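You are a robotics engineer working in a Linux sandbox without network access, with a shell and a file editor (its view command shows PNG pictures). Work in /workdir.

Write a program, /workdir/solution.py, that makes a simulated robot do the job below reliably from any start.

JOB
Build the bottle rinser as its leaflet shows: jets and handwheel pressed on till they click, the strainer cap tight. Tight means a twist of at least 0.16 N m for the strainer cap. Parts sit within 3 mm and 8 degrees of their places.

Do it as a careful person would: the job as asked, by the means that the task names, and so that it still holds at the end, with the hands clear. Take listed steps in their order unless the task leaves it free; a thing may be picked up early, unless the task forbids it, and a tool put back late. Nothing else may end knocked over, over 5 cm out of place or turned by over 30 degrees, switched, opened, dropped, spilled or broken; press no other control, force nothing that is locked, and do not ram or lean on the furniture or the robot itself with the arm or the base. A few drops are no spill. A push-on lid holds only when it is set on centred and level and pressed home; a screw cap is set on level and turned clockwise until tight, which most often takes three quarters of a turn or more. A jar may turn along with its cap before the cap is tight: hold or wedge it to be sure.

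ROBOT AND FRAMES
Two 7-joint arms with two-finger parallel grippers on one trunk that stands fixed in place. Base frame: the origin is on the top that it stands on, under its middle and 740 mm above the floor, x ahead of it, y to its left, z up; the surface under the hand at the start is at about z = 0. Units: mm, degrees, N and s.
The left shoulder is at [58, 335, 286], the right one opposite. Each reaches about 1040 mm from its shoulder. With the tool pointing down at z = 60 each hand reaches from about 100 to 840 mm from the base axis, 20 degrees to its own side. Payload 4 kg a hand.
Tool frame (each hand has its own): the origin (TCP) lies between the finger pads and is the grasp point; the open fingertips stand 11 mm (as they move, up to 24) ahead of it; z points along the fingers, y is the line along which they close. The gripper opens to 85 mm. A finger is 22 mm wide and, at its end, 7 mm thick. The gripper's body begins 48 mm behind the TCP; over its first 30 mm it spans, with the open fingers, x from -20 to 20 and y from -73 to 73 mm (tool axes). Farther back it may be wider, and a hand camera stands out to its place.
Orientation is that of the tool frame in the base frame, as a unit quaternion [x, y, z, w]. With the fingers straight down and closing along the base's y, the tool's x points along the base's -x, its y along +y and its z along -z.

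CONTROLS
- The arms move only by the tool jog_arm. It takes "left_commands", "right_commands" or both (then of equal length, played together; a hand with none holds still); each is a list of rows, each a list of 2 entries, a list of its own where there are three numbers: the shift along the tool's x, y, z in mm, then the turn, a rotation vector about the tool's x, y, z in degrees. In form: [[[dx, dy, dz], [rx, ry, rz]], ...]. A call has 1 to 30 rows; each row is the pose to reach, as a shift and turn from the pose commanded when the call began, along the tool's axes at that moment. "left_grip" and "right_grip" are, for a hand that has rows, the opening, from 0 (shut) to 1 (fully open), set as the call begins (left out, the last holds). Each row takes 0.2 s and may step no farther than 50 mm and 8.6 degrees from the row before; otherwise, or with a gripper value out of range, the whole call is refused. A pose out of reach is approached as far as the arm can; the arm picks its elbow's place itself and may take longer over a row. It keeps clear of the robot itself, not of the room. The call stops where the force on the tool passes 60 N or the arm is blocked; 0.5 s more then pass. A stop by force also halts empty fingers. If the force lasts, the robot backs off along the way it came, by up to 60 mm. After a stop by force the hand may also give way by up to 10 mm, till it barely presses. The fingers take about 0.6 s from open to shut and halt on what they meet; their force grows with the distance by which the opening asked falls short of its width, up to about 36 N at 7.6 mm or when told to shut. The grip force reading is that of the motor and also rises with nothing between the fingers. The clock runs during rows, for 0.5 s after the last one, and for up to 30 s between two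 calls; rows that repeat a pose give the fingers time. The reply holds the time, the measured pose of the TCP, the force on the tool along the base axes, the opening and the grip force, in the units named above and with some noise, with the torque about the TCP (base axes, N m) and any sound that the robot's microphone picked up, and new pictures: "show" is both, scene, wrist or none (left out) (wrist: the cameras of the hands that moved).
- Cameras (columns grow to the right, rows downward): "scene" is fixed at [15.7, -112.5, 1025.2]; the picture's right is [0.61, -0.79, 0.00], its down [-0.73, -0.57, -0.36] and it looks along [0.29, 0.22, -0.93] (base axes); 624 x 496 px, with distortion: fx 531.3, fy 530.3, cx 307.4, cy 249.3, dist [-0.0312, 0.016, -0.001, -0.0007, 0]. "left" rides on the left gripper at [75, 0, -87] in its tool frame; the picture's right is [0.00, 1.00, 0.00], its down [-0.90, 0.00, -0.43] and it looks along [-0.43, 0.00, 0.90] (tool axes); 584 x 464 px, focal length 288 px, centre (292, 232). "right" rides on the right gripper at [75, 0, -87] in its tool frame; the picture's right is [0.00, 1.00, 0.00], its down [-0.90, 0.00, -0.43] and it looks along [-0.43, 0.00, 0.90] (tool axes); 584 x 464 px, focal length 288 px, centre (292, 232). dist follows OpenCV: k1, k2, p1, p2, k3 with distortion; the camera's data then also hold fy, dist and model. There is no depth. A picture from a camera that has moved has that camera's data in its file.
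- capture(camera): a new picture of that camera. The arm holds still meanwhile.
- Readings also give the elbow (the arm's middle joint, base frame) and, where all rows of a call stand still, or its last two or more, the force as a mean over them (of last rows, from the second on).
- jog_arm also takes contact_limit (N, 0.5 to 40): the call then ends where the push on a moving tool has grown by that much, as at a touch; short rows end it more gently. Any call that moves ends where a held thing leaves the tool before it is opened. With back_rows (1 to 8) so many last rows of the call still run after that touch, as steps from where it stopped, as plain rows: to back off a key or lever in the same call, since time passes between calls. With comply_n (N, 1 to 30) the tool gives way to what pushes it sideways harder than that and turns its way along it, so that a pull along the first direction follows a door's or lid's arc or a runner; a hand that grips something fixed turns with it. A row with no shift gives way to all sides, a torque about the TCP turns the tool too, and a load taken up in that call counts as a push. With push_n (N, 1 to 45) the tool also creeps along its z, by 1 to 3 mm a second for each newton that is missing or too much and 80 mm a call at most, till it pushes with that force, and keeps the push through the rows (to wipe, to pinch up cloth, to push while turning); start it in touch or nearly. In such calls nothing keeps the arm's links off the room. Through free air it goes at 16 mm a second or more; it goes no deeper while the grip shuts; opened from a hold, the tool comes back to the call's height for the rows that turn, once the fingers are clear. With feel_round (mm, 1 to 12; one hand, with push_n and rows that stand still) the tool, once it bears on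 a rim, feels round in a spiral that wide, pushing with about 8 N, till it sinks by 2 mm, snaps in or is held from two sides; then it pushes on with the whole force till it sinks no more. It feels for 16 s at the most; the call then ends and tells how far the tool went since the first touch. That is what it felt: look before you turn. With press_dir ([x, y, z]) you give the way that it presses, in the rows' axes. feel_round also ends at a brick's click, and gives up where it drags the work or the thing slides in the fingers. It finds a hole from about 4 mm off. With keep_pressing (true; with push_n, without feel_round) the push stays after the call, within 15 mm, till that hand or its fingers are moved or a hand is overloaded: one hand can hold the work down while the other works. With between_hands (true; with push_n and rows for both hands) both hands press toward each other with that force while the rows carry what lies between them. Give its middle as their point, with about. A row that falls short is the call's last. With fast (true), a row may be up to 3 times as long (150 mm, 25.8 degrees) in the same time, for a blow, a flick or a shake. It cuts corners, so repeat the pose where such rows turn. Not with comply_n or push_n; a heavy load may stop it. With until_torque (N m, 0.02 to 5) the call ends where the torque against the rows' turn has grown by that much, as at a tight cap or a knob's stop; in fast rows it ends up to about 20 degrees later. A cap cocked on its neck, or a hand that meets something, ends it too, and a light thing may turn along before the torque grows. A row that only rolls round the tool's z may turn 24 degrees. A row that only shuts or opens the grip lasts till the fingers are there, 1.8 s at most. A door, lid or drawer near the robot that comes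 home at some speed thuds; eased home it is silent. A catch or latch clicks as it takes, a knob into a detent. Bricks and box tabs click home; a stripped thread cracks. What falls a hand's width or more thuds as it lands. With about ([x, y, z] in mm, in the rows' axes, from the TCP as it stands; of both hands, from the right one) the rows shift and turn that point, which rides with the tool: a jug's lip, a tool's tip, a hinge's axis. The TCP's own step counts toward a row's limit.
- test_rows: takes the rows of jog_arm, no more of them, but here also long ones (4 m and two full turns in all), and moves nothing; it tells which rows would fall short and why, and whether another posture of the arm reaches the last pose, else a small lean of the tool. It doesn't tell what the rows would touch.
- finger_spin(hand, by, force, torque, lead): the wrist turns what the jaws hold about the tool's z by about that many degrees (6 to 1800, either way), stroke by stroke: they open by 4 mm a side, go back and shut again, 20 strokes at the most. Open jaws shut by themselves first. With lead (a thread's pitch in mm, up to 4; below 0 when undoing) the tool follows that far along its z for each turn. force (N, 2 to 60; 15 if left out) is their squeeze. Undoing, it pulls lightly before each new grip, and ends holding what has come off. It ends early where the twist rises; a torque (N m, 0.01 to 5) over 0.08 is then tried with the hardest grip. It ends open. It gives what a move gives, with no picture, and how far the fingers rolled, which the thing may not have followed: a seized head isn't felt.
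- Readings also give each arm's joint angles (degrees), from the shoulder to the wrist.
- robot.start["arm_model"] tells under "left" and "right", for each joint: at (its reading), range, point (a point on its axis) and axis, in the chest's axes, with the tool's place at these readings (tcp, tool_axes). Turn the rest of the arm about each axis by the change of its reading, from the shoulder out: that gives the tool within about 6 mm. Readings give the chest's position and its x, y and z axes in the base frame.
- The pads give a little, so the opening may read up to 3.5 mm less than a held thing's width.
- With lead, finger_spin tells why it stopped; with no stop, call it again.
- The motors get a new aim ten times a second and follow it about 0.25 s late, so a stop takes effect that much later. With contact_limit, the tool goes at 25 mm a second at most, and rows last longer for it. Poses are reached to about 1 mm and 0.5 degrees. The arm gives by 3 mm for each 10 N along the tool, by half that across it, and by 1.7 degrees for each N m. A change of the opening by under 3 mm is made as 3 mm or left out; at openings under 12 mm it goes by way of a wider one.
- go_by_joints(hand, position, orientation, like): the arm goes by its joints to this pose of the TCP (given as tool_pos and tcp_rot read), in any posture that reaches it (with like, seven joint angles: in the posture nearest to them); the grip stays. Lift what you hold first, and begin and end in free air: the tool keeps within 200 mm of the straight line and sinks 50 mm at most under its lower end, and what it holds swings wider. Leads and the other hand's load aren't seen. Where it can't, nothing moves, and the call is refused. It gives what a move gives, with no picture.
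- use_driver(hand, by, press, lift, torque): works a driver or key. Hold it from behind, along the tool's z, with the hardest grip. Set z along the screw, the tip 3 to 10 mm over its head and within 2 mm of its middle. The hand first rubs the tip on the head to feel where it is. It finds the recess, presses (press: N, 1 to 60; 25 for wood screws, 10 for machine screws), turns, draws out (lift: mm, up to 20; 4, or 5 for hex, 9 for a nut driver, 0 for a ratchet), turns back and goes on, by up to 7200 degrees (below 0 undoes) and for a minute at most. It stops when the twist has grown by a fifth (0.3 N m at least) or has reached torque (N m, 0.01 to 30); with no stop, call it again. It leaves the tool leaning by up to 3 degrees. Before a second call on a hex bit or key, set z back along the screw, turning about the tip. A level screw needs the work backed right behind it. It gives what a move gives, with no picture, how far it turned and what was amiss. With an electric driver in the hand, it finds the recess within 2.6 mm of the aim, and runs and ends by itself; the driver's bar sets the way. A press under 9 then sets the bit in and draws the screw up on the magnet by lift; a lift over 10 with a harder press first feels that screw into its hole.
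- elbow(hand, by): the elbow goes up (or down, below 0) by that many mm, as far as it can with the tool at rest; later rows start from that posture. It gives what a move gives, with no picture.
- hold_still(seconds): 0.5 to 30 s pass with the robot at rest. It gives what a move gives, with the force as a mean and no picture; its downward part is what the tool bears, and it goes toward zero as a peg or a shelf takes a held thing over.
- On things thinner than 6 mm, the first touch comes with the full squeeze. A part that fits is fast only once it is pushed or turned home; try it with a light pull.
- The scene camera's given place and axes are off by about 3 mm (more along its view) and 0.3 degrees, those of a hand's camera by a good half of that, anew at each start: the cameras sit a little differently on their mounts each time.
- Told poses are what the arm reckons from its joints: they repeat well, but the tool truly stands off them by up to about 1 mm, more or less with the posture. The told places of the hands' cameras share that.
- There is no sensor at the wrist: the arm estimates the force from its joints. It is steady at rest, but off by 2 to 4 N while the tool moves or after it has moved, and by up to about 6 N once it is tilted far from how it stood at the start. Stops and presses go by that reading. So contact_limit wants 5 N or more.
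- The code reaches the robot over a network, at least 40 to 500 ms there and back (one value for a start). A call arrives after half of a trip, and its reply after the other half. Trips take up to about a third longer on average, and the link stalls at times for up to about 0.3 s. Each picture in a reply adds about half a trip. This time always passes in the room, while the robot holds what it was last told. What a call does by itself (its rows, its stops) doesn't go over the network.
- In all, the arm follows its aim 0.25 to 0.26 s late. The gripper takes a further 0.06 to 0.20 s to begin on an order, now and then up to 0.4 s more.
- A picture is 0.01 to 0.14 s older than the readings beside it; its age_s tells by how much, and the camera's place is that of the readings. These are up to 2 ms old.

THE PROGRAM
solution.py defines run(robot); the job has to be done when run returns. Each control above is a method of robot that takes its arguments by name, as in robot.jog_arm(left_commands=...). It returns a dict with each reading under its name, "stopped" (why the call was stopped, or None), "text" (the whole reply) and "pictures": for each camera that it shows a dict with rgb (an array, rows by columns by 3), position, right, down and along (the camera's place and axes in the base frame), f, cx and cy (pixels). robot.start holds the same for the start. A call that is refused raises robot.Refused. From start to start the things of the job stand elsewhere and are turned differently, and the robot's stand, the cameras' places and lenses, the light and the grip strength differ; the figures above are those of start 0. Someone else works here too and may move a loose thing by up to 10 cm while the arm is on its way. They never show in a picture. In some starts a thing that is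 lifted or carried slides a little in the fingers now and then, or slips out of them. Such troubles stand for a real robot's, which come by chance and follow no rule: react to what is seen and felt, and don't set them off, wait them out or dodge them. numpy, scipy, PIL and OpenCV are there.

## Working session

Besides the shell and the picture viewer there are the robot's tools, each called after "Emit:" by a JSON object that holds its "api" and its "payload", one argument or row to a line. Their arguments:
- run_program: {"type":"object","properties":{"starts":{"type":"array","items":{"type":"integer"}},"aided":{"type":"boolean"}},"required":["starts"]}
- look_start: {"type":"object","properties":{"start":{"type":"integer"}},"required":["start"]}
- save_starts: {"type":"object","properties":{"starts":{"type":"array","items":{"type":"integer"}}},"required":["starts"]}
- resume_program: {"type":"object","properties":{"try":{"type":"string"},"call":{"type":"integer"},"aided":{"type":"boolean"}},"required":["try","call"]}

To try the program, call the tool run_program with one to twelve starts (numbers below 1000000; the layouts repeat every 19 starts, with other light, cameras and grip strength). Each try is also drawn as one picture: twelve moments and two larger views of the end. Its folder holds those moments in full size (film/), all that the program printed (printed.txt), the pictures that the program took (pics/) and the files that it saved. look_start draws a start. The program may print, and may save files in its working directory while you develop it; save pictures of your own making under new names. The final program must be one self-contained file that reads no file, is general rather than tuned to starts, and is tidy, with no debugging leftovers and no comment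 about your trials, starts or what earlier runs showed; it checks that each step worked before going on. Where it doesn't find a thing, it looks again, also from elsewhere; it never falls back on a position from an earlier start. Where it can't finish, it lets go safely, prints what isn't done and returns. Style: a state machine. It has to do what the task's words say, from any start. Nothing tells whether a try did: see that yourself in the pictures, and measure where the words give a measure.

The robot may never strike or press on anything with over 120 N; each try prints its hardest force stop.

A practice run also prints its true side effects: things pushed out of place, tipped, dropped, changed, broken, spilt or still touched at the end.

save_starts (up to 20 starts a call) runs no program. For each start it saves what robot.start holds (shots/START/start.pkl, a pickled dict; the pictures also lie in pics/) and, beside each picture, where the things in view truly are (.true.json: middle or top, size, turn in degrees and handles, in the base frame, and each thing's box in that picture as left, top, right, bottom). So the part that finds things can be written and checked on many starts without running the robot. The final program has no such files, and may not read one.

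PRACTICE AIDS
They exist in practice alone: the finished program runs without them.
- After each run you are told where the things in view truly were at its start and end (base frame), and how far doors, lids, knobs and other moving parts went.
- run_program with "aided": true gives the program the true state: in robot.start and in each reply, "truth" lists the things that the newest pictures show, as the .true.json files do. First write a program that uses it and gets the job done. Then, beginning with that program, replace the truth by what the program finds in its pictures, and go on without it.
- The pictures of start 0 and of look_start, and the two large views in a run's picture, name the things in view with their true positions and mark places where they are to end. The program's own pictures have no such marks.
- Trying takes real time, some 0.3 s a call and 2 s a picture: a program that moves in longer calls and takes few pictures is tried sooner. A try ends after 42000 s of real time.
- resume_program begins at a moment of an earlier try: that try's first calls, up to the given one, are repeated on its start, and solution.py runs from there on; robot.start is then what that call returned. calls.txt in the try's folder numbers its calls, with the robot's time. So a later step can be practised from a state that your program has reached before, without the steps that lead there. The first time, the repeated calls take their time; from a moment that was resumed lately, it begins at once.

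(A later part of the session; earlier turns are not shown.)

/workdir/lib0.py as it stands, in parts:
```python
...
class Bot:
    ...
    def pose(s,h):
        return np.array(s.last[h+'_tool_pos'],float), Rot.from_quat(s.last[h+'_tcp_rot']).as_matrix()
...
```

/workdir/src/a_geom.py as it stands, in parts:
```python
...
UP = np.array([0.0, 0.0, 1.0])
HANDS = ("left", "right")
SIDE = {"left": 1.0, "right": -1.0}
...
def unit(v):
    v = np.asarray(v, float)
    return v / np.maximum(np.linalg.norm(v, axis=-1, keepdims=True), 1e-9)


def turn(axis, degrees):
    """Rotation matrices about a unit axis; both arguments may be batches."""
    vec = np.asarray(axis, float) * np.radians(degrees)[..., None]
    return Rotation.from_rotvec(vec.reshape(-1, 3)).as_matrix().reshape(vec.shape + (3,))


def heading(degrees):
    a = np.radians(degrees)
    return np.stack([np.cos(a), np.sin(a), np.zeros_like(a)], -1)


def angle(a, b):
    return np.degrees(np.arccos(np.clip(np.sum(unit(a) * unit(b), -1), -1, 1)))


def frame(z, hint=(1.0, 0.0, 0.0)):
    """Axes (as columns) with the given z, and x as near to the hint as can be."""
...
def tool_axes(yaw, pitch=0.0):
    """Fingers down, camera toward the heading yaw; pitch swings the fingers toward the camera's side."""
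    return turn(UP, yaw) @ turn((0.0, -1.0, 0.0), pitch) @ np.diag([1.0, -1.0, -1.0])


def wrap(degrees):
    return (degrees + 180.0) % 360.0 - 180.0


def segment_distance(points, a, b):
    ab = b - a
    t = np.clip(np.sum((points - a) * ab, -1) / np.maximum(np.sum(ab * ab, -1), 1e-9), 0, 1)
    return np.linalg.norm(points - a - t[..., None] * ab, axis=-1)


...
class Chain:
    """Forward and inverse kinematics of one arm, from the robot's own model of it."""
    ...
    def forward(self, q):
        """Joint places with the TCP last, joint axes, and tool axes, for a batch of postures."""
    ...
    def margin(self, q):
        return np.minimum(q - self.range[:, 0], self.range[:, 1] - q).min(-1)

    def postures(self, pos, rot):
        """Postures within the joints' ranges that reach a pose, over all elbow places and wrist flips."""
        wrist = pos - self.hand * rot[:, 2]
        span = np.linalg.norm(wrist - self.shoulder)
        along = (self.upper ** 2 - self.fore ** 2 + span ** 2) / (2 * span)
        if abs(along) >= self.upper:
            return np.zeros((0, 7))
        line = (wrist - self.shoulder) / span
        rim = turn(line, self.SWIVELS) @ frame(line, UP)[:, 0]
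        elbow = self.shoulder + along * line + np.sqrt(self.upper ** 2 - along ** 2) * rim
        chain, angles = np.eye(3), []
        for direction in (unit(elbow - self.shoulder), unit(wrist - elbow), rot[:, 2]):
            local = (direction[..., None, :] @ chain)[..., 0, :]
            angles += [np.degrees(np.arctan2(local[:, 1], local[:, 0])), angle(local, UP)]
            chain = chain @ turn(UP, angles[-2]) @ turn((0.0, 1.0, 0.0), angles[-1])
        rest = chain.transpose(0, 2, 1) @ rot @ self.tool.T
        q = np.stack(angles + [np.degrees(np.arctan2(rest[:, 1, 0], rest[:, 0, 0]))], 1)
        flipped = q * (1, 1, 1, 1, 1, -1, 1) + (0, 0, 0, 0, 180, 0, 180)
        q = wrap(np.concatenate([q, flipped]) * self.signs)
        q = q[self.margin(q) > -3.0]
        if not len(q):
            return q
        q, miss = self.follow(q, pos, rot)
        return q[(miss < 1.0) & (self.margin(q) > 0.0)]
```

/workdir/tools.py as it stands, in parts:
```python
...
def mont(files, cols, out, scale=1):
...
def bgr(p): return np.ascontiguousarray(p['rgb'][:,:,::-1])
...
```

View /workdir/tmp/a.png

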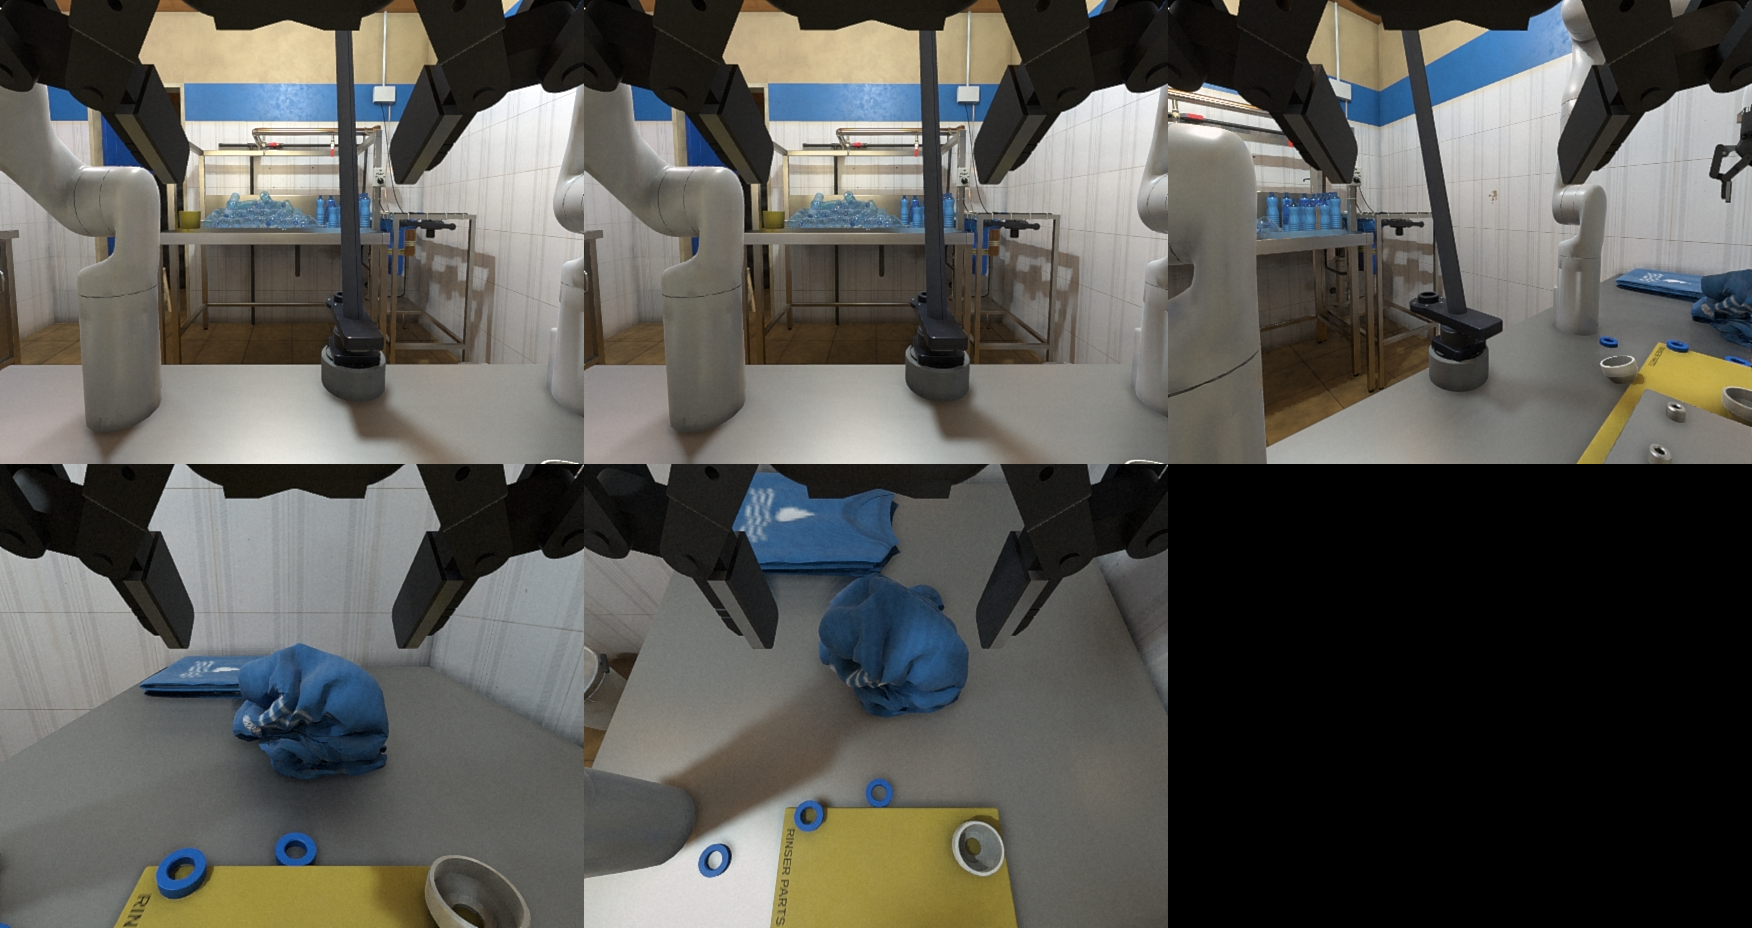

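```bash
cd /workdir
python3 - <<'E'
s=open('/workdir/src/a_geom.py').read()
s=s.replace("""        flipped = q * (1, 1, 1, 1, 1, -1, 1) + (0, 0, 0, 0, 180, 0, 180)
        q = wrap(np.concatenate([q, flipped]) * self.signs)
""","""        q = np.concatenate([q, q * (1, -1, 1, 1, 1, 1, 1) + (180, 0, 180, 0, 0, 0, 0)])
        q = np.concatenate([q, q * (1, 1, 1, 1, 1, -1, 1) + (0, 0, 0, 0, 180, 0, 180)])
        q = wrap(q * self.signs)
""").replace("over all elbow places and wrist flips","over all elbow places and flips")
open('/workdir/src/a_geom.py','w').write(s)
E
cat > tmp/t2.py <<'E'
import pickle,time
def run(robot):
    st=robot.start
    ch={h:Chain(st['arm_model'][h],np.array(st['chest position'])) for h in HANDS}
    last=[st]; views=[]; T={}
    def go(h,p,R):
        p=np.array(p,float)
        Q=ch[h].postures(p,R)
        if not len(Q): print('no ik',p); return None
        P,_,_=ch[h].forward(Q)
        cur=np.array(last[0][h+'_joint angles'])
        cost=-P[:,3,2]+5*np.maximum(0,12-ch[h].margin(Q))**2+300*(Q[:,5]<0)+np.abs(Q[:,0])*0.5+np.abs(Q[:,2])*0.5
        q=Q[np.argmin(cost)]
        try: r=robot.go_by_joints(hand=h,position=p.tolist(),orientation=Rotation.from_matrix(R).as_quat().tolist(),like=q.tolist())
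        except robot.Refused as e: print('refused',h,p,q.round(),cur,e); return None
        if r['stopped']: print(r['stopped'])
        last[0]=r
        return r
    def snap(h,n):
        r=robot.capture(camera=h)
        for t in r['truth']: T[t['name'],tuple(t['centre'])]=t
        views.append(dict(name=n,hand=h,pic=r['pictures'][h],pos=last[0][h+'_tool_pos'],quat=last[0][h+'_tcp_rot'],w=last[0][h+'_gripper_width']))
    def look(h,n,p,R):
        if go(h,p,R): snap(h,n)
    go('right',[330,-430,300],tool_axes(-90))
    for h in ('left','right'):
        s=SIDE[h]
        for x,y,z in ((330,430,220),(270,280,200),(350,130,200),(260,0,200)):
            look(h,'survey',[x,s*y,z],tool_axes(90*s))
        look(h,'survey',[400,s*250,220],tool_axes(0))
        look(h,'survey',[400,s*60,220],tool_axes(180-s*30))
        base=[t for t in T.values() if t['name']=='rinser base']
        c=np.array(base[0]['centre'])-[12,0,0] if base else np.array([326,0,36])
        for yaw,pit in ((0,0),(90*s,0),(-70*s,0),(150*s,-20),(30*s,-30)):
            R=tool_axes(yaw,pit)
            look(h,'base',c-R@np.array([30,0,115]),R)
        go(h,[330,s*430,300],tool_axes(90*s))
    for h in ('left','right'):
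        s=SIDE[h]
        for (name,c),t in list(T.items()):
            if 'rinser' in name or 'board' in name or (c[1]>100)!=(h=='left'): continue
            d=np.array(c[:2])-[60,330*s]
            if np.linalg.norm(d)<230: R=tool_axes(np.degrees(np.arctan2(d[1],d[0])),-30)
            else: R=tool_axes(30*s)
            for dy in (-40,40):
                look(h,name,np.array(c)+[0,0,25]-R@np.array([15,dy,85]),R)
        go(h,[330,s*430,300],tool_axes(90*s))
    pickle.dump((views,list(T.values())),open('data.pkl','wb'))
E
cat src/a_geom.py tmp/t2.py > solution.py
```

```text
(no output)
```

Emit:
{"api": "run_program", "payload": {
  "starts": [7,16,1],
  "aided": true
}}

```text
start 7: the program ran to its end; ended at 283 s after 113 calls; force stops 0; side effects: none; picture: runs/005_start7/film.png
truly, at the start (base frame, mm): cup seal middle [235.0, 237.0, 17.0], turned -1.0 degrees; neck cone middle [247.0, 368.0, 26.0], turned 29.0 degrees; cup seal middle [112.0, 185.0, 5.0], turned -120.0 degrees; neck cone middle [295.0, 223.0, 26.0], turned -90.0 degrees; cup seal middle [162.0, 335.0, 14.0], turned -112.0 degrees; neck cone middle [408.0, 349.0, 26.0], turned 20.0 degrees; cup seal middle [290.0, -132.0, 17.0], turned 140.0 degrees; neck cone middle [380.0, 223.0, 26.0], turned -90.0 degrees; mesh strainer middle [148.0, -127.0, 8.0], turned -84.0 degrees; spray jet middle [452.0, -36.0, 10.0], turned -2.0 degrees; spray jet middle [459.0, 94.0, 10.0], turned -24.0 degrees; spray jet middle [277.0, -254.0, 22.0], turned -36.0 degrees; spray jet middle [330.0, -269.0, 22.0], turned -94.0 degrees; strainer cap middle [302.0, -190.0, 26.0], turned -90.0 degrees; valve handwheel middle [184.0, -174.0, 23.0], turned -80.0 degrees; rinser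 leaflet middle [566.0, -27.0, 133.0], turned -90.0 degrees
truly, at the end (base frame, mm): cup seal middle [235.0, 237.0, 17.0], turned -1.0 degrees; neck cone middle [247.0, 368.0, 26.0], turned 29.0 degrees; cup seal middle [112.0, 185.0, 5.0], turned -120.0 degrees; neck cone middle [295.0, 223.0, 26.0], turned -90.0 degrees; cup seal middle [162.0, 335.0, 14.0], turned -112.0 degrees; neck cone middle [408.0, 349.0, 26.0], turned 20.0 degrees; cup seal middle [290.0, -132.0, 17.0], turned 140.0 degrees; neck cone middle [380.0, 223.0, 26.0], turned -90.0 degrees; mesh strainer middle [148.0, -127.0, 8.0], turned -84.0 degrees; spray jet middle [452.0, -36.0, 10.0], turned -2.0 degrees; spray jet middle [459.0, 94.0, 10.0], turned -24.0 degrees; spray jet middle [277.0, -254.0, 22.0], turned -36.0 degrees; spray jet middle [330.0, -269.0, 22.0], turned -94.0 degrees; strainer cap middle [302.0, -190.0, 26.0], turned -90.0 degrees; valve handwheel middle [184.0, -174.0, 23.0], turned -80.0 degrees; blue work t-shirt middle [305.0, 618.0, 44.0], its own corners (two of the hem, then the upper outer ends) [[399.0, 627.0, 5.0], [294.0, 598.0, 2.0], [385.0, 747.0, 12.0], [374.0, 558.0, 1.0]], the middle of its top edge [194.0, 650.0, 5.0], 12% lying open

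start 16: the program ran to its end; ended at 263 s after 113 calls; force stops 0; side effects: none; picture: runs/005_start16/film.png
truly, at the start (base frame, mm): cup seal middle [199.0, 258.0, 5.0], turned 115.0 degrees; neck cone middle [285.0, 422.0, 26.0], turned -159.0 degrees; cup seal middle [393.0, 355.0, 17.0], turned -58.0 degrees; neck cone middle [336.0, 263.0, 26.0], turned 118.0 degrees; cup seal middle [258.0, 287.0, 17.0], turned -59.0 degrees; neck cone middle [450.0, 471.0, 22.0], turned 55.0 degrees; cup seal middle [480.0, 169.0, 15.0], turned -113.0 degrees; neck cone middle [470.0, 306.0, 26.0], turned -107.0 degrees; mesh strainer middle [262.0, -198.0, 29.0], turned 38.0 degrees; spray jet middle [502.0, -31.0, 10.0], turned -5.0 degrees; spray jet middle [320.0, -91.0, 22.0], turned -149.0 degrees; spray jet middle [384.0, -308.0, 10.0], turned -32.0 degrees; spray jet middle [329.0, -206.0, 22.0], turned -103.0 degrees; strainer cap middle [421.0, -221.0, 26.0], turned 13.0 degrees; valve handwheel middle [188.0, -75.0, 11.0], turned -10.0 degrees; rinser base middle [338.0, 100.0, 36.0], turned -90.0 degrees
truly, at the end (base frame, mm): cup seal middle [199.0, 258.0, 5.0], turned 115.0 degrees; neck cone middle [285.0, 422.0, 26.0], turned -159.0 degrees; cup seal middle [393.0, 355.0, 17.0], turned -58.0 degrees; neck cone middle [336.0, 263.0, 26.0], turned 118.0 degrees; cup seal middle [258.0, 287.0, 17.0], turned -59.0 degrees; neck cone middle [450.0, 471.0, 22.0], turned 55.0 degrees; cup seal middle [480.0, 169.0, 15.0], turned -113.0 degrees; neck cone middle [470.0, 306.0, 26.0], turned -107.0 degrees; mesh strainer middle [262.0, -198.0, 29.0], turned 38.0 degrees; spray jet middle [502.0, -31.0, 10.0], turned -5.0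 degrees; spray jet middle [320.0, -91.0, 22.0], turned -149.0 degrees; spray jet middle [384.0, -308.0, 10.0], turned -32.0 degrees; spray jet middle [329.0, -206.0, 22.0], turned -103.0 degrees; strainer cap middle [421.0, -221.0, 26.0], turned 13.0 degrees; valve handwheel middle [188.0, -75.0, 11.0], turned -10.0 degrees; blue work t-shirt middle [355.0, 668.0, 44.0], its own corners (two of the hem, then the upper outer ends) [[449.0, 677.0, 5.0], [344.0, 648.0, 2.0], [435.0, 797.0, 12.0], [424.0, 608.0, 1.0]], the middle of its top edge [244.0, 700.0, 5.0], 12% lying open

start 1: the program ran to its end; ended at 297 s after 113 calls; force stops 0; side effects: none; picture: runs/005_start1/film.png
truly, at the start (base frame, mm): cup seal middle [262.0, 280.0, 17.0], turned -81.0 degrees; neck cone middle [218.0, 378.0, 14.0], turned -129.0 degrees; cup seal middle [76.0, 185.0, 5.0], turned 92.0 degrees; neck cone middle [295.0, 173.0, 26.0], turned -90.0 degrees; cup seal middle [329.0, 339.0, 17.0], turned 4.0 degrees; neck cone middle [424.0, 287.0, 26.0], turned -93.0 degrees; cup seal middle [307.0, -162.0, 17.0], turned -90.0 degrees; neck cone middle [380.0, 173.0, 26.0], turned -90.0 degrees; mesh strainer middle [233.0, -176.0, 29.0], turned 85.0 degrees; spray jet middle [359.0, -172.0, 22.0], turned 142.0 degrees; spray jet middle [407.0, -37.0, 22.0], turned 150.0 degrees; spray jet middle [355.0, -237.0, 22.0], turned 130.0 degrees; spray jet middle [276.0, -297.0, 22.0], turned -141.0 degrees; strainer cap middle [274.0, -377.0, 17.0], turned -3.0 degrees; valve handwheel middle [185.0, -220.0, 23.0], turned -13.0 degrees; rinser leaflet middle [560.0, -95.0, 133.0], turned -87.0 degrees
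truly, at the end (base frame, mm): cup seal middle [262.0, 280.0, 17.0], turned -81.0 degrees; neck cone middle [218.0, 378.0, 14.0], turned -129.0 degrees; cup seal middle [76.0, 185.0, 5.0], turned 92.0 degrees; neck cone middle [295.0, 173.0, 26.0], turned -90.0 degrees; cup seal middle [329.0, 339.0, 17.0], turned 4.0 degrees; neck cone middle [424.0, 287.0, 26.0], turned -93.0 degrees; cup seal middle [307.0, -162.0, 17.0], turned -90.0 degrees; neck cone middle [380.0, 173.0, 26.0], turned -90.0 degrees; mesh strainer middle [233.0, -176.0, 29.0], turned 85.0 degrees; spray jet middle [359.0, -172.0, 22.0], turned 142.0 degrees; spray jet middle [407.0, -37.0, 22.0], turned 150.0 degrees; spray jet middle [355.0, -237.0, 22.0], turned 130.0 degrees; spray jet middle [276.0, -297.0, 22.0], turned -141.0 degrees; strainer cap middle [274.0, -377.0, 17.0], turned -3.0 degrees; valve handwheel middle [185.0, -220.0, 23.0], turned -13.0 degrees; blue work t-shirt middle [305.0, 568.0, 44.0], its own corners (two of the hem, then the upper outer ends) [[399.0, 577.0, 5.0], [294.0, 548.0, 2.0], [385.0, 697.0, 12.0], [374.0, 508.0, 1.0]], the middle of its top edge [194.0, 600.0, 5.0], 12% lying open
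```

```bash
cd /workdir; cat > src/b_shapes.py <<'E'


# ---------------------------------------------------------------- shapes

class Lathe:
    """A body of revolution about z.

    A profile row is (radius, height, weight of the edge there, colour of the face that follows),
    going round counterclockwise.
    """

    def __init__(self, profile):
        self.rz = np.array([row[:2] for row in profile], float)
        self.edge_weights = [row[2] for row in profile]
        self.colours = [row[3] for row in profile]
        self.radius, self.height = self.rz.max(0)
        self.middle = np.array([0.0, 0.0, self.height / 2])
        solid = np.zeros((int(self.height * 4) + 9, int(self.radius * 4) + 9), np.uint8)
        cv2.fillPoly(solid, [np.round(self.rz * 4 + 4).astype(np.int32)], 1)
        solid[:, :4] = solid[:, 4:5]
        self.solid = cv2.erode(solid, np.ones((3, 3), np.uint8)) > 0
        self.skin = self.faces(1.2)[0]
        self.seen = {}

    def sides(self):
        for a, b, colour in zip(self.rz, np.roll(self.rz, -1, 0), self.colours):
            if a[0] + b[0] > 0:
                yield a, b, unit((b[1] - a[1], a[0] - b[0])), colour

    @staticmethod
    def circle(r, z, step):
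        count = max(8, 4 * int(np.ceil(np.pi * r / 2 / step)))
        spokes = heading(np.arange(count) * 360.0 / count)
        return r * spokes + z * UP, spokes

    def faces(self, step):
        points, normals, colours = [], [], []
        for a, b, normal, colour in self.sides():
            count = int(np.ceil(np.linalg.norm(b - a) / step))
            for r, z in a + (np.arange(count)[:, None] + 0.5) / count * (b - a):
                ring, spokes = self.circle(r, z, step)
                points.append(ring)
                normals.append(normal[0] * spokes + normal[1] * UP)
                colours += [colour] * len(ring)
        return np.concatenate(points), np.concatenate(normals), np.array(colours)

    def visible(self, points, eye):
        reach = np.arange(1.0, np.hypot(2 * self.radius, self.height), 1.0)
        path = points[:, None] + unit(eye - points)[:, None] * reach[:, None]
        row = np.clip(np.round(path[..., 2] * 4 + 4).astype(int), 0, self.solid.shape[0] - 1)
        col = np.clip(np.round(np.hypot(path[..., 0], path[..., 1]) * 4 + 4).astype(int), 0, self.solid.shape[1] - 1)
        return ~self.solid[row, col].any(1)

    def trace(self, eye):
        """The edges and coloured faces that an eye in the x-z plane sees."""
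        step = 2.5
        points, tangents, weights = [], [], []
        for (r, z), weight in zip(self.rz, self.edge_weights):
            if weight:
                ring, spokes = self.circle(r, z, min(step, r / 3))
                points.append(ring)
                tangents.append(np.cross(UP, spokes))
                weights.append(np.full(len(ring), weight))
        for a, b, normal, _ in self.sides():
            count = int(round(np.linalg.norm(b - a) / step))
            if normal[0] < 0.1 or not count:
                continue
            r, z = (a + (np.arange(count)[:, None] + 0.5) / count * (b - a)).T
            cosine = (r - normal[1] * (eye[2] - z) / normal[0]) / max(eye[0], 1e-6)
            keep = np.abs(cosine) < 1
            for sign in (-1, 1):
                spokes = heading(sign * np.degrees(np.arccos(cosine[keep])))
                points.append(r[keep, None] * spokes + z[keep, None] * UP)
                tangents.append(normal[0] * UP - normal[1] * spokes)
                weights.append(np.ones(len(spokes)))
        points, tangents, weights = map(np.concatenate, (points, tangents, weights))
        keep = self.visible(points, eye)
        spots, normals, colours = self.faces(4.0)
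        facing = np.sum(normals * unit(eye - spots), 1)
        shown = (facing > 0.4) & (colours != "")
        shown[shown] = self.visible(spots[shown], eye)
        return points[keep], tangents[keep], weights[keep], spots[shown], colours[shown]

    def outline(self, eye):
        """Edge points, their tangents and weights, then face points and their colours."""
        offset = eye - self.middle
        key = int(round(angle(offset, UP) / 2)), int(round(6 * np.log(np.linalg.norm(offset))))
        if key not in self.seen:
            tilt = np.radians(2.0 * key[0])
            self.seen[key] = self.trace(self.middle + np.exp(key[1] / 6) * np.array([np.sin(tilt), 0, np.cos(tilt)]))
        points, tangents, weights, spots, colours = self.seen[key]
        spin = frame(UP, eye).T
        return points @ spin, tangents @ spin, weights, spots @ spin, colours


class Wire:
    """A shape made of straight edges, with bodies of revolution standing on it."""

    def __init__(self, corners, step, posts=()):
        corners = np.array(corners, float)
        points, tangents = [], []
        for a, b in zip(corners, np.roll(corners, -1, 0)):
            count = int(np.linalg.norm(b - a) / step)
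            points.append(a + (np.arange(count)[:, None] + 0.5) / count * (b - a))
            tangents.append(np.tile(unit(b - a), (count, 1)))
        self.corners, self.posts = corners, posts
        self.points, self.tangents = np.concatenate(points), np.concatenate(tangents)
        self.middle = corners.mean(0)

    def outline(self, eye):
        found = [(self.points, self.tangents, np.full(len(self.points), 0.5 if self.posts else 1.0))]
        for post, place in self.posts:
            points, tangents, weights = post.outline(eye - place)[:3]
            found.append((points + place, tangents, weights))
        return tuple(map(np.concatenate, zip(*found))) + (np.zeros((0, 3)), np.array([]))


def rectangle(dx, dy, z=0.0):
    return [(-dx, -dy, z), (dx, -dy, z), (dx, dy, z), (-dx, dy, z)]


# The base's frame lies in the middle of its plate's top, the board's in the middle of its top.
PLATE_Z, BOARD_Z = 36.0, 12.0
BOSS = Lathe([(0, 0, 0, ""), (9, 0, 0.3, ""), (9, 13, 0.5, ""), (8, 14, 0, ""), (4.5, 14, 1, ""), (4.5, 3, 0, ""),
              (0, 3, 0, "")])
HOUSING = Lathe([(0, 0, 0, ""), (19, 0, 0.3, ""), (19, 12, 0.5, ""), (12.5, 12, 0, ""), (12.5, 24, 1, ""),
                 (10, 24, 1, ""), (10, 4, 0, ""), (0, 4, 0, "")])
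STEM = Lathe([(0, 0, 0, ""), (3.5, 0, 0.3, ""), (3.5, 11, 1, ""), (0, 11, 0, "")])
BOSS_PLACES = [np.array([x, y, 0.0]) for x in (43, -43) for y in (72, -14)]
HOUSING_PLACE = np.array([45.0, -87.0, 0.0])
STEM_PLACE = np.array([-43.0, -87.0, 10.0])

SHAPES = {
    "strainer": Lathe([(6, 0, 1, "white"), (9, 0, 1, "white"), (9, 4, 0.7, "grey"), (9, 30, 0.7, "white"),
                       (9, 34, 1, "white"), (6, 34, 1, "")]),
    "cap": Lathe([(13.5, 0, 0.2, "black"), (17.3, 0, 1, "black"), (17.3, 26, 1, "black"), (15.5, 28, 0.2, "black"),
                  (0, 28, 0, ""), (0, 24, 0, "black"), (13.5, 24, 0, "black")]),
    "handwheel": Lathe([(3.5, 0, 0.3, "red"), (9.5, 0, 0.6, "red"), (9.5, 10, 0, "red"), (17.3, 10, 1, "red"),
                        (17.3, 22, 1, "red"), (0, 22, 0, ""), (0, 11, 0, ""), (3.5, 11, 0, "")]),
    "seal": Lathe([(9.5, 0, 1, "blue"), (17, 0, 1, "blue"), (17, 9, 1, "blue"), (9.5, 9, 1, "blue")]),
    "cone": Lathe([(9.8, 0, 0.5, "white"), (15, 0, 0.7, "white"), (22, 8, 0.3, "white"), (26, 19, 0.3, "white"),
                   (26, 28, 1, "white"), (23, 28, 1, "white"), (22, 19, 0, "white"), (14, 5, 0.2, "white"),
                   (9.8, 5, 0.5, "")]),
    "jet": Lathe([(0, 0, 0, ""), (4, 0, 0.5, ""), (4, 11, 0, "grey"), (12, 11, 1, "grey"), (12, 15, 1, "grey"),
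                  (6, 15, 0.2, "grey"), (6, 66, 1, "orange"), (6, 75, 0, "orange"), (2.5, 80, 1, ""), (0, 80, 0, "")]),
    "base": Wire(rectangle(81, 113), 4.0,
                 [(BOSS, place) for place in BOSS_PLACES] + [(HOUSING, HOUSING_PLACE), (STEM, STEM_PLACE)]),
    "board": Wire(rectangle(130, 350), 10.0),
    "leaflet": Wire([(0, -210, 2), (188, -210, 262), (188, 210, 262), (0, 210, 2)], 8.0),
}


class Thing:
    """A shape at a pose."""

    def __init__(self, kind, pos, rot):
        self.kind, self.shape = kind, SHAPES[kind]
        self.pos, self.rot = np.array(pos, float), np.array(rot, float)
        self.score = 0.0

    @classmethod
    def about(cls, kind, centre, axis):
        return cls(kind, centre - SHAPES[kind].middle[2] * axis, frame(axis))

    @property
    def axis(self):
        return self.rot[:, 2]

    @property
    def centre(self):
        return self.at(self.shape.middle)

    def at(self, local):
        return self.pos + np.asarray(local, float) @ self.rot.T

    def moved(self, pos, rot):
        return Thing(self.kind, pos + rot @ self.pos, rot @ self.rot)

    def outline(self, eye):
        points, tangents, weights, spots, colours = self.shape.outline((eye - self.pos) @ self.rot)
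        return self.at(points), tangents @ self.rot.T, weights, self.at(spots), colours


def finger_reach(width):
    """How far the fingertips stand ahead of the TCP at an opening."""
    return np.sqrt(57.5 ** 2 - (width / 2 - 5.7) ** 2) - 33.0


def finger_boxes(width, opened=None):
    """Boxes (low and high corner, tool frame) round pads, fingers and links, from one opening to a wider one."""
    opened = opened or width
    tip, inner, outer = finger_reach(width), width / 2, opened / 2
    boxes = [((-11, inner, tip - 37.5), (11, outer + 7.5, tip)),
             ((-8, outer + 7.5, tip - 37.5), (8, outer + 13.5, tip - 6)),
             ((-15, inner, tip - 48), (15, outer + 22, tip - 37.5)),
             ((-19, min(inner, 10), -50), (19, outer + 36, tip - 45)),
             ((-20, 0, -98), (20, max(68, outer + 32), -50))]
    boxes += [((lo[0], -hi[1], lo[2]), (hi[0], -lo[1], hi[2])) for lo, hi in boxes]
    return np.array(boxes, float)


WRIST_BOXES = np.array([((-35, -35, -200), (35, 35, -98)), ((-57, -19, -123), (-30, 19, -84)),
                        ((60, -16, -118), (97, 16, -82)), ((35, -46, -172), (82, 46, -143))], float)
E
cat > src/c_vision.py <<'E'


# ---------------------------------------------------------------- seeing

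# Mixes of the logarithms of red, green and blue in which the edges of each kind show best.
PLAIN_MIX = np.array([(0.33, 0.33, 0.33), (0.3, 0.3, -0.6), (0.6, -0.6, 0.0)], np.float32)
MIXES = {"seal": np.array([(0.07, 0.07, 0.07), (-0.7, 0.0, 0.7), (0.0, 0.0, 0.0)], np.float32),
         "handwheel": np.array([(0.07, 0.07, 0.07), (0.8, -0.8, 0.0), (0.0, 0.0, 0.0)], np.float32),
         "board": np.array([(0.0, 0.0, 0.0), (0.4, 0.4, -0.8), (0.0, 0.0, 0.0)], np.float32)}


def sample(image, uv):
    uv = np.asarray(uv, np.float32)
    flat = uv.reshape(-1, uv.shape[-2], 2)
    values = cv2.remap(image, flat[..., 0], flat[..., 1], cv2.INTER_LINEAR, borderMode=cv2.BORDER_REPLICATE)
    return values.reshape(uv.shape[:-1] + image.shape[2:])


class View:
    """One picture of a hand's camera. `mount` is that camera's shared correction: shift and turn."""

    def __init__(self, picture, mount, tool_pos, tool_rot, width):
        rgb = np.asarray(picture["rgb"], np.float32)[..., :3]
        self.log = cv2.GaussianBlur(np.log(rgb + 12.0), (0, 0), 0.7)
        self.size = np.array(rgb.shape[1::-1])
        self.f, self.principal = picture["f"], np.array([picture["cx"], picture["cy"]]) - 0.5
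        self.told_pos = np.array(picture["position"], float)
        self.told_rot = Rotation.from_matrix(np.stack([picture[k] for k in ("right", "down", "along")], 1)).as_matrix()
        self.mount, self.tool_pos, self.tool_rot = mount, tool_pos, tool_rot
        self.boxes = finger_boxes(width)
        self.cache = {}
        self.refresh()

    def refresh(self):
        self.pos = self.told_pos + self.told_rot @ self.mount[:3]
        self.rot = self.told_rot @ Rotation.from_rotvec(self.mount[3:]).as_matrix()

    def project(self, points):
        local = (points - self.pos) @ self.rot
        return self.principal + self.f * local[..., :2] / np.maximum(local[..., 2:], 1e-3)

    def rays(self, uv):
        flat = (np.asarray(uv, float) - self.principal) / self.f
        return np.concatenate([flat, np.ones_like(flat[..., :1])], -1) @ self.rot.T

    def on_level(self, uv, z):
        """Where pixels' rays meet a level; far away for those that don't."""
        rays = self.rays(uv)
        return self.pos + rays * ((self.pos[2] - z) / np.maximum(-rays[..., 2:], 1e-3))

    def shows(self, points, margin=2.0):
        """Which points lie in the picture and not behind the gripper."""
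        uv = self.project(points)
        eye = (self.pos - self.tool_pos) @ self.tool_rot
        slope = 1.0 / ((points - self.pos) @ self.tool_rot + 1e-9)[:, None]
        low, high = (self.boxes[:, 0] - margin - eye) * slope, (self.boxes[:, 1] + margin - eye) * slope
        enter, leave = np.minimum(low, high).max(2), np.maximum(low, high).min(2)
        hidden = ((enter < leave) & (enter < 1) & (leave > 0)).any(1)
        return ~hidden & (uv > 2).all(1) & (uv < self.size - 3).all(1)

    def colour(self, name):
        """A map, from 0 to 1, of where the picture has a colour."""
        if name not in self.cache:
            red, green, blue = np.moveaxis(self.log, 2, 0)
            light = self.log.mean(2)
            tint = np.maximum(np.abs(red - green) * 1.3, np.abs((red + green) / 2 - blue))
            usual = np.percentile(light[::8, ::8], 70)
            lead = {"blue": lambda: blue - red - 0.45,
                    "red": lambda: np.minimum(red - green - 0.5, 0.6 * (red - green) - (green - blue) - 0.1),
                    "orange": lambda: np.minimum(red - green - 0.33, green - blue - 0.3 * (red - green)),
                    "yellow": lambda: np.minimum(green - blue - 0.42, 0.36 - (red - green)),
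                    "black": lambda: np.minimum(usual - 0.6 - light, 0.5 - tint),
                    "grey": lambda: np.minimum(0.55 - tint, usual + 0.2 - light),
                    "white": lambda: np.minimum(0.5 - tint, light - usual + 0.7)}[name]()
            self.cache[name] = np.clip(0.5 + lead / 0.2, 0, 1).astype(np.float32)
        return self.cache[name]

    def grain(self, kind):
        """The edges' directions as doubled angles, in vectors whose length tends to 1 for a clear edge."""
        key = "grain", kind in MIXES and kind
        if key not in self.cache:
            mixed = self.log @ MIXES.get(kind, PLAIN_MIX).T
            du, dv = (cv2.Sobel(mixed, cv2.CV_32F, *order, scale=0.125) for order in ((1, 0), (0, 1)))
            uu, vv, uv = (du * du).sum(2), (dv * dv).sum(2), (du * dv).sum(2)
            self.cache[key] = np.dstack([uu - vv, 2 * uv]) / (uu + vv + 0.03 ** 2)[..., None]
        return self.cache[key]

    def trace(self, thing, others=(), margin=2.0):
        """A thing's edges in the picture (points, pixels, normals, weights), and the share of them that shows."""
        points, tangents, weights = thing.outline(self.pos)[:3]
        keep = self.shows(points, margin)
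        for other in others:
            keep &= ~self.behind(points, other)
        points, tangents = points[keep], tangents[keep]
        uv = self.project(points)
        normals = unit(self.project(points + 0.1 * tangents) - uv)[:, ::-1] * (1, -1)
        return points, uv, normals, weights[keep], weights[keep].sum() / max(weights.sum(), 1e-6)

    def behind(self, points, thing):
        """Which points a part hides, taking it as a row of balls."""
        shape = thing.shape
        radius = 8.0 if thing.kind == "jet" else shape.radius + 1
        heights = np.linspace(min(radius, shape.height / 2), max(shape.height - radius, shape.height / 2),
                              int(shape.height / radius) + 1)
        balls = thing.pos + heights[:, None] * thing.axis
        return (segment_distance(balls[:, None], self.pos, points) < radius).any(0)

    def edges(self, kind, uv, normals, reach):
        """Seeks an edge along each normal: its distance in pixels, and how clear it is."""
        steps = np.arange(-reach - 1.0, reach + 1.1, 0.5)
        lines = uv[:, None] + steps[:, None] * normals[:, None]
        across = normals[:, None, ::-1] * (1, -1)
        profile = sum(sample(self.log, lines + shift * across) for shift in (-1, 0, 1)) / 3
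        profile = profile @ MIXES.get(kind, PLAIN_MIX).T
        slope = np.linalg.norm(profile[:, 2:] - profile[:, :-2], axis=2)
        before, here, after = slope[:, :-2], slope[:, 1:-1], slope[:, 2:]
        merit = ((here >= before) & (here > after)) * np.sqrt(here) * np.exp(-0.8 * (steps[2:-2] / reach) ** 2)
        rows, best = np.arange(len(uv)), merit.argmax(1)
        before, here, after = before[rows, best], here[rows, best], after[rows, best]
        offset = steps[2:-2][best] + 0.25 * (before - after) / np.minimum(before - 2 * here + after, -1e-6)
        found = merit[rows, best] > 0
        return offset * found, found * here ** 2 / (here ** 2 + 0.03 ** 2)


def fit(thing, views, slack, reaches=(4, 3, 2, 2, 1.5), axes=np.eye(3), others=(), margin=2.0, calibrate=False):
    """Moves a thing till its edges lie on those of the pictures.

    slack is how far it may be expected to shift along and turn about the given axes (mm, degrees).
    With calibrate, the mount of the pictures' camera is corrected as well.
    """
    thing = Thing(thing.kind, thing.pos, thing.rot)
    scale = np.array([1, 1, 1] + [np.pi / 180] * 3)
    prior = 1.0 / np.concatenate([np.array(slack) * scale, np.array([2, 2, 3, 0.25, 0.25, 0.25]) * scale]) ** 2
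    count = 12 if calibrate else 6
    moved = np.zeros(12)
    for reach in reaches:
        rows, misses, trust = [], [], []
        for view in views:
            points, uv, normals, weights, _ = view.trace(thing, others, margin)
            if len(points) < 8:
                continue
            offset, clear = view.edges(thing.kind, uv, normals, reach)
            local = (points - view.pos) @ view.rot
            lean = -np.sum(normals * local[:, :2], 1, keepdims=True) / local[:, 2:]
            pull = np.hstack([normals, lean]) * view.f / local[:, 2:]
            world = pull @ view.rot.T
            rows.append(np.hstack([world @ axes, np.cross(points - thing.centre, world) @ axes,
                                   -pull, -np.cross(local, pull)])[:, :count])
            misses.append(offset)
            trust.append(weights * clear)
        if not rows:
            break
        rows, misses, trust = map(np.concatenate, (rows, misses, trust))
        if calibrate:
            moved[6:] = views[0].mount
        step = np.zeros(count)
        for spread in (reach, reach / 2, reach / 3):
            weighted = rows.T * trust / (1 + ((misses - rows @ step) / spread) ** 2) ** 2
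            step = np.linalg.solve(weighted @ rows + np.diag(prior[:count]),
                                   weighted @ misses - (prior * moved)[:count])
        moved[:count] += step
        spin = Rotation.from_rotvec(axes @ step[3:6]).as_matrix()
        centre = thing.centre
        thing.pos, thing.rot = centre + axes @ step[:3] + spin @ (thing.pos - centre), spin @ thing.rot
        if calibrate:
            views[0].mount += step[6:]
            for view in views:
                view.refresh()
    return thing
E
cat > dev.py <<'E'
import pickle,time,glob,json,sys
from tools import *
import os
for f in sorted(glob.glob('/workdir/src/*.py')): exec(compile(open(f).read(),f,'exec'))
np.set_printoptions(precision=2,suppress=True,linewidth=170)
def load(f):
    V,T=pickle.load(open(f,'rb')); M={h:np.zeros(6) for h in HANDS}; out=[]
    for v in V:
        w=View(v['pic'],M[v['hand']],np.array(v['pos']),Rotation.from_quat(v['quat']).as_matrix(),v['w']); w.name=v['name']; w.hand=v['hand']; w.pic=v['pic']; out.append(w)
    return out,T,M
KN={'cup seal':'seal','neck cone':'cone','mesh strainer':'strainer','spray jet':'jet','strainer cap':'cap','valve handwheel':'handwheel'}
def draw(view,things,box=None,s=4,half=None,margin=2.0,gamma=0.8):
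    im=(255*(bgr(view.pic)/255.)**gamma).astype(np.uint8)
    if half:
        c=view.project(things[0].centre); box=(int(c[0])-half,int(c[1])-half,int(c[0])+half,int(c[1])+half)
    if box is None: box=(0,0,im.shape[1],im.shape[0])
    M=np.array([[s,0,-box[0]*s+(s-1)/2],[0,s,-box[1]*s+(s-1)/2]],float)
    im=cv2.warpAffine(im,M,((box[2]-box[0])*s,(box[3]-box[1])*s),flags=cv2.INTER_CUBIC)
    for t in things:
        for u in view.trace(t,margin=margin)[1]:
            p=M@np.r_[u,1]; cv2.circle(im,(int(p[0]*8),int(p[1]*8)),8 if s>1 else 4,(255,0,255) if t.kind!='handwheel' else (0,255,0),-1,cv2.LINE_AA,3)
    return im
E
cat > tmp/c1.py <<'E'
from dev import *
ims=[]
for st in (7,16,1):
    V,T,M=load(f'runs/005_start{st}/data.pkl')
    c=[t for t in T if t['name']=='rinser base'][0]['centre']
    for h in HANDS:
        vs=[v for v in V if v.hand==h and v.name=='base']
        b=Thing('base',[c[0]-12,c[1],36],np.eye(3))
        t0=time.time()
        b=fit(b,vs,[20,20,3,.3,.3,5],(6,6,4,4,3,3,2,2,2,2),calibrate=True)
        print(st,h,c,b.pos,Rotation.from_matrix(b.rot).as_rotvec(degrees=True),M[h][:3],np.degrees(M[h][3:]),'%.2f'%(time.time()-t0))
        print('   ',[ (fit(b,[v],[3,3,3,.05,.05,.2],(2,2,2)).pos-b.pos).round(1).tolist() for v in vs])
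        if st==7 and h=='right': ims=[draw(v,[b],(62,10,522,340),2) for v in vs[:4]]
mont(ims,2,'tmp/a.png')
E
PYTHONPATH=. python3 tmp/c1.py
```

```text
Traceback (most recent call last):
  File "/workdir/tmp/c1.py", line 1, in <module>
    from dev import *
  File "/workdir/dev.py", line 2, in <module>
    from tools import *
  File "/workdir/tools.py", line 1, in <module>
    import cv2, numpy as np, json, glob, pickle
ModuleNotFoundError: No module named 'cv2'
```

View /workdir/tmp/a.png

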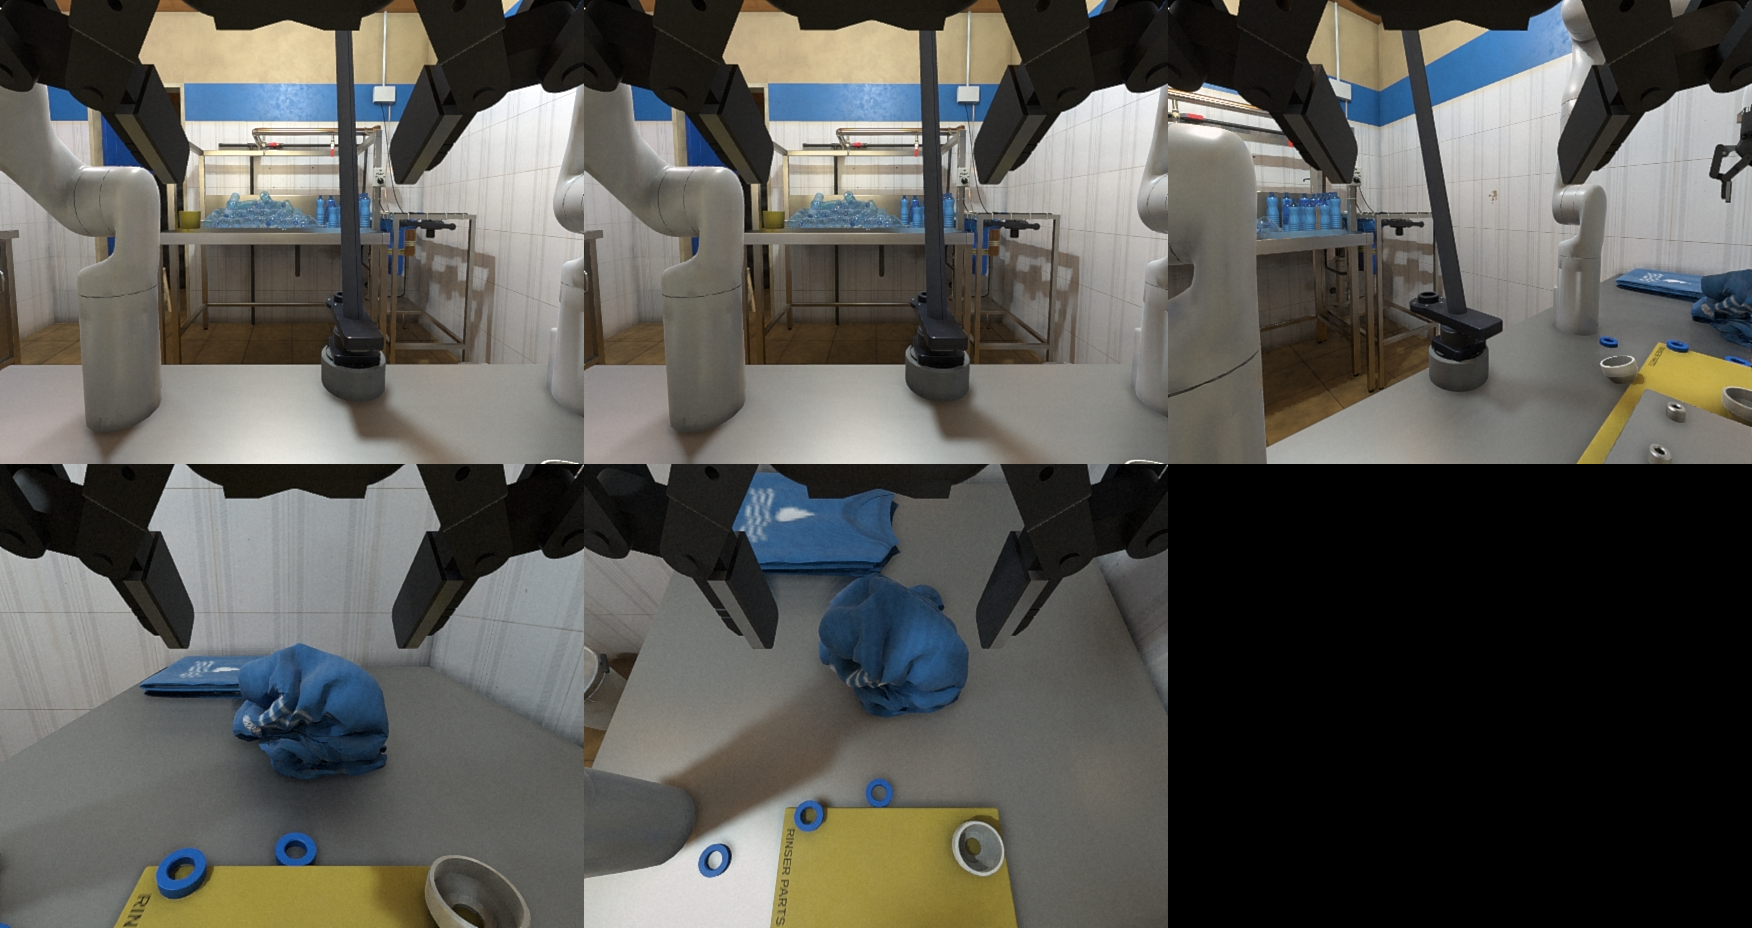

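```bash
cd /workdir
python3 - < tmp/c1.py
```

```text
7 left [288.0, 50.0, 36.0] [276.19  47.77  37.54] [ 0.8  -0.2   0.14] [ 0.98  0.44 -2.83] [-0.1  -0.03 -0.02] 0.20
    [[0.0, -0.2, 0.9], [0.2, -0.1, -0.2], [0.0, -0.1, 0.1], [0.0, 0.0, -0.3], [-0.0, 0.1, 0.2]]
7 right [288.0, 50.0, 36.0] [277.87  48.87  37.4 ] [ 0.54 -0.28  0.34] [ 0.63  0.63 -3.13] [ 0.09 -0.04 -0.12] 0.17
    [[0.2, -0.1, 0.4], [0.0, -0.1, 0.2], [-0.1, -0.2, -0.1], [-0.0, 0.2, -0.2], [0.1, 0.1, -0.0]]
16 left [338.0, 100.0, 36.0] [327.19  99.42  38.3 ] [ 0.97 -0.18  0.01] [-0.31 -0.78  2.03] [-0.06  0.    0.05] 0.18
    [[-0.1, 0.1, -0.2], [-0.0, -0.0, 0.0], [-0.1, -0.2, 0.3], [-0.2, 0.1, 0.1], [0.0, 0.1, 0.2]]
16 right [338.0, 100.0, 36.0] [327.26  98.62  36.95] [ 0.74 -0.17  0.45] [-1.12  1.49 -0.73] [-0.16  0.07 -0.21] 0.16
    [[0.0, 0.1, 0.6], [0.0, -0.3, 0.3], [0.1, -0.0, 0.3], [-0.0, -0.0, 0.0], [-0.2, 0.0, -0.3]]
1 left [288.0, 0.0, 36.0] [276.49  -0.8   36.69] [ 1.02 -0.17  0.24] [-1.18  0.51 -7.16] [-0.09  0.06  0.04] 0.18
    [[-0.0, 0.2, -0.1], [0.1, -0.2, -0.4], [0.1, -0.1, 0.4], [-0.2, -0.0, -0.4], [-0.0, 0.0, 0.4]]
1 right [288.0, 0.0, 36.0] [277.28  -1.73  37.44] [ 0.66 -0.07  0.07] [ 0.21  2.6  -1.62] [-0.07  0.25  0.18] 0.17
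    [[0.1, -0.1, 0.8], [-0.1, -0.1, 0.4], [0.1, -0.1, -0.4], [-0.0, -0.1, 0.0], [0.2, 0.1, 0.0]]
```

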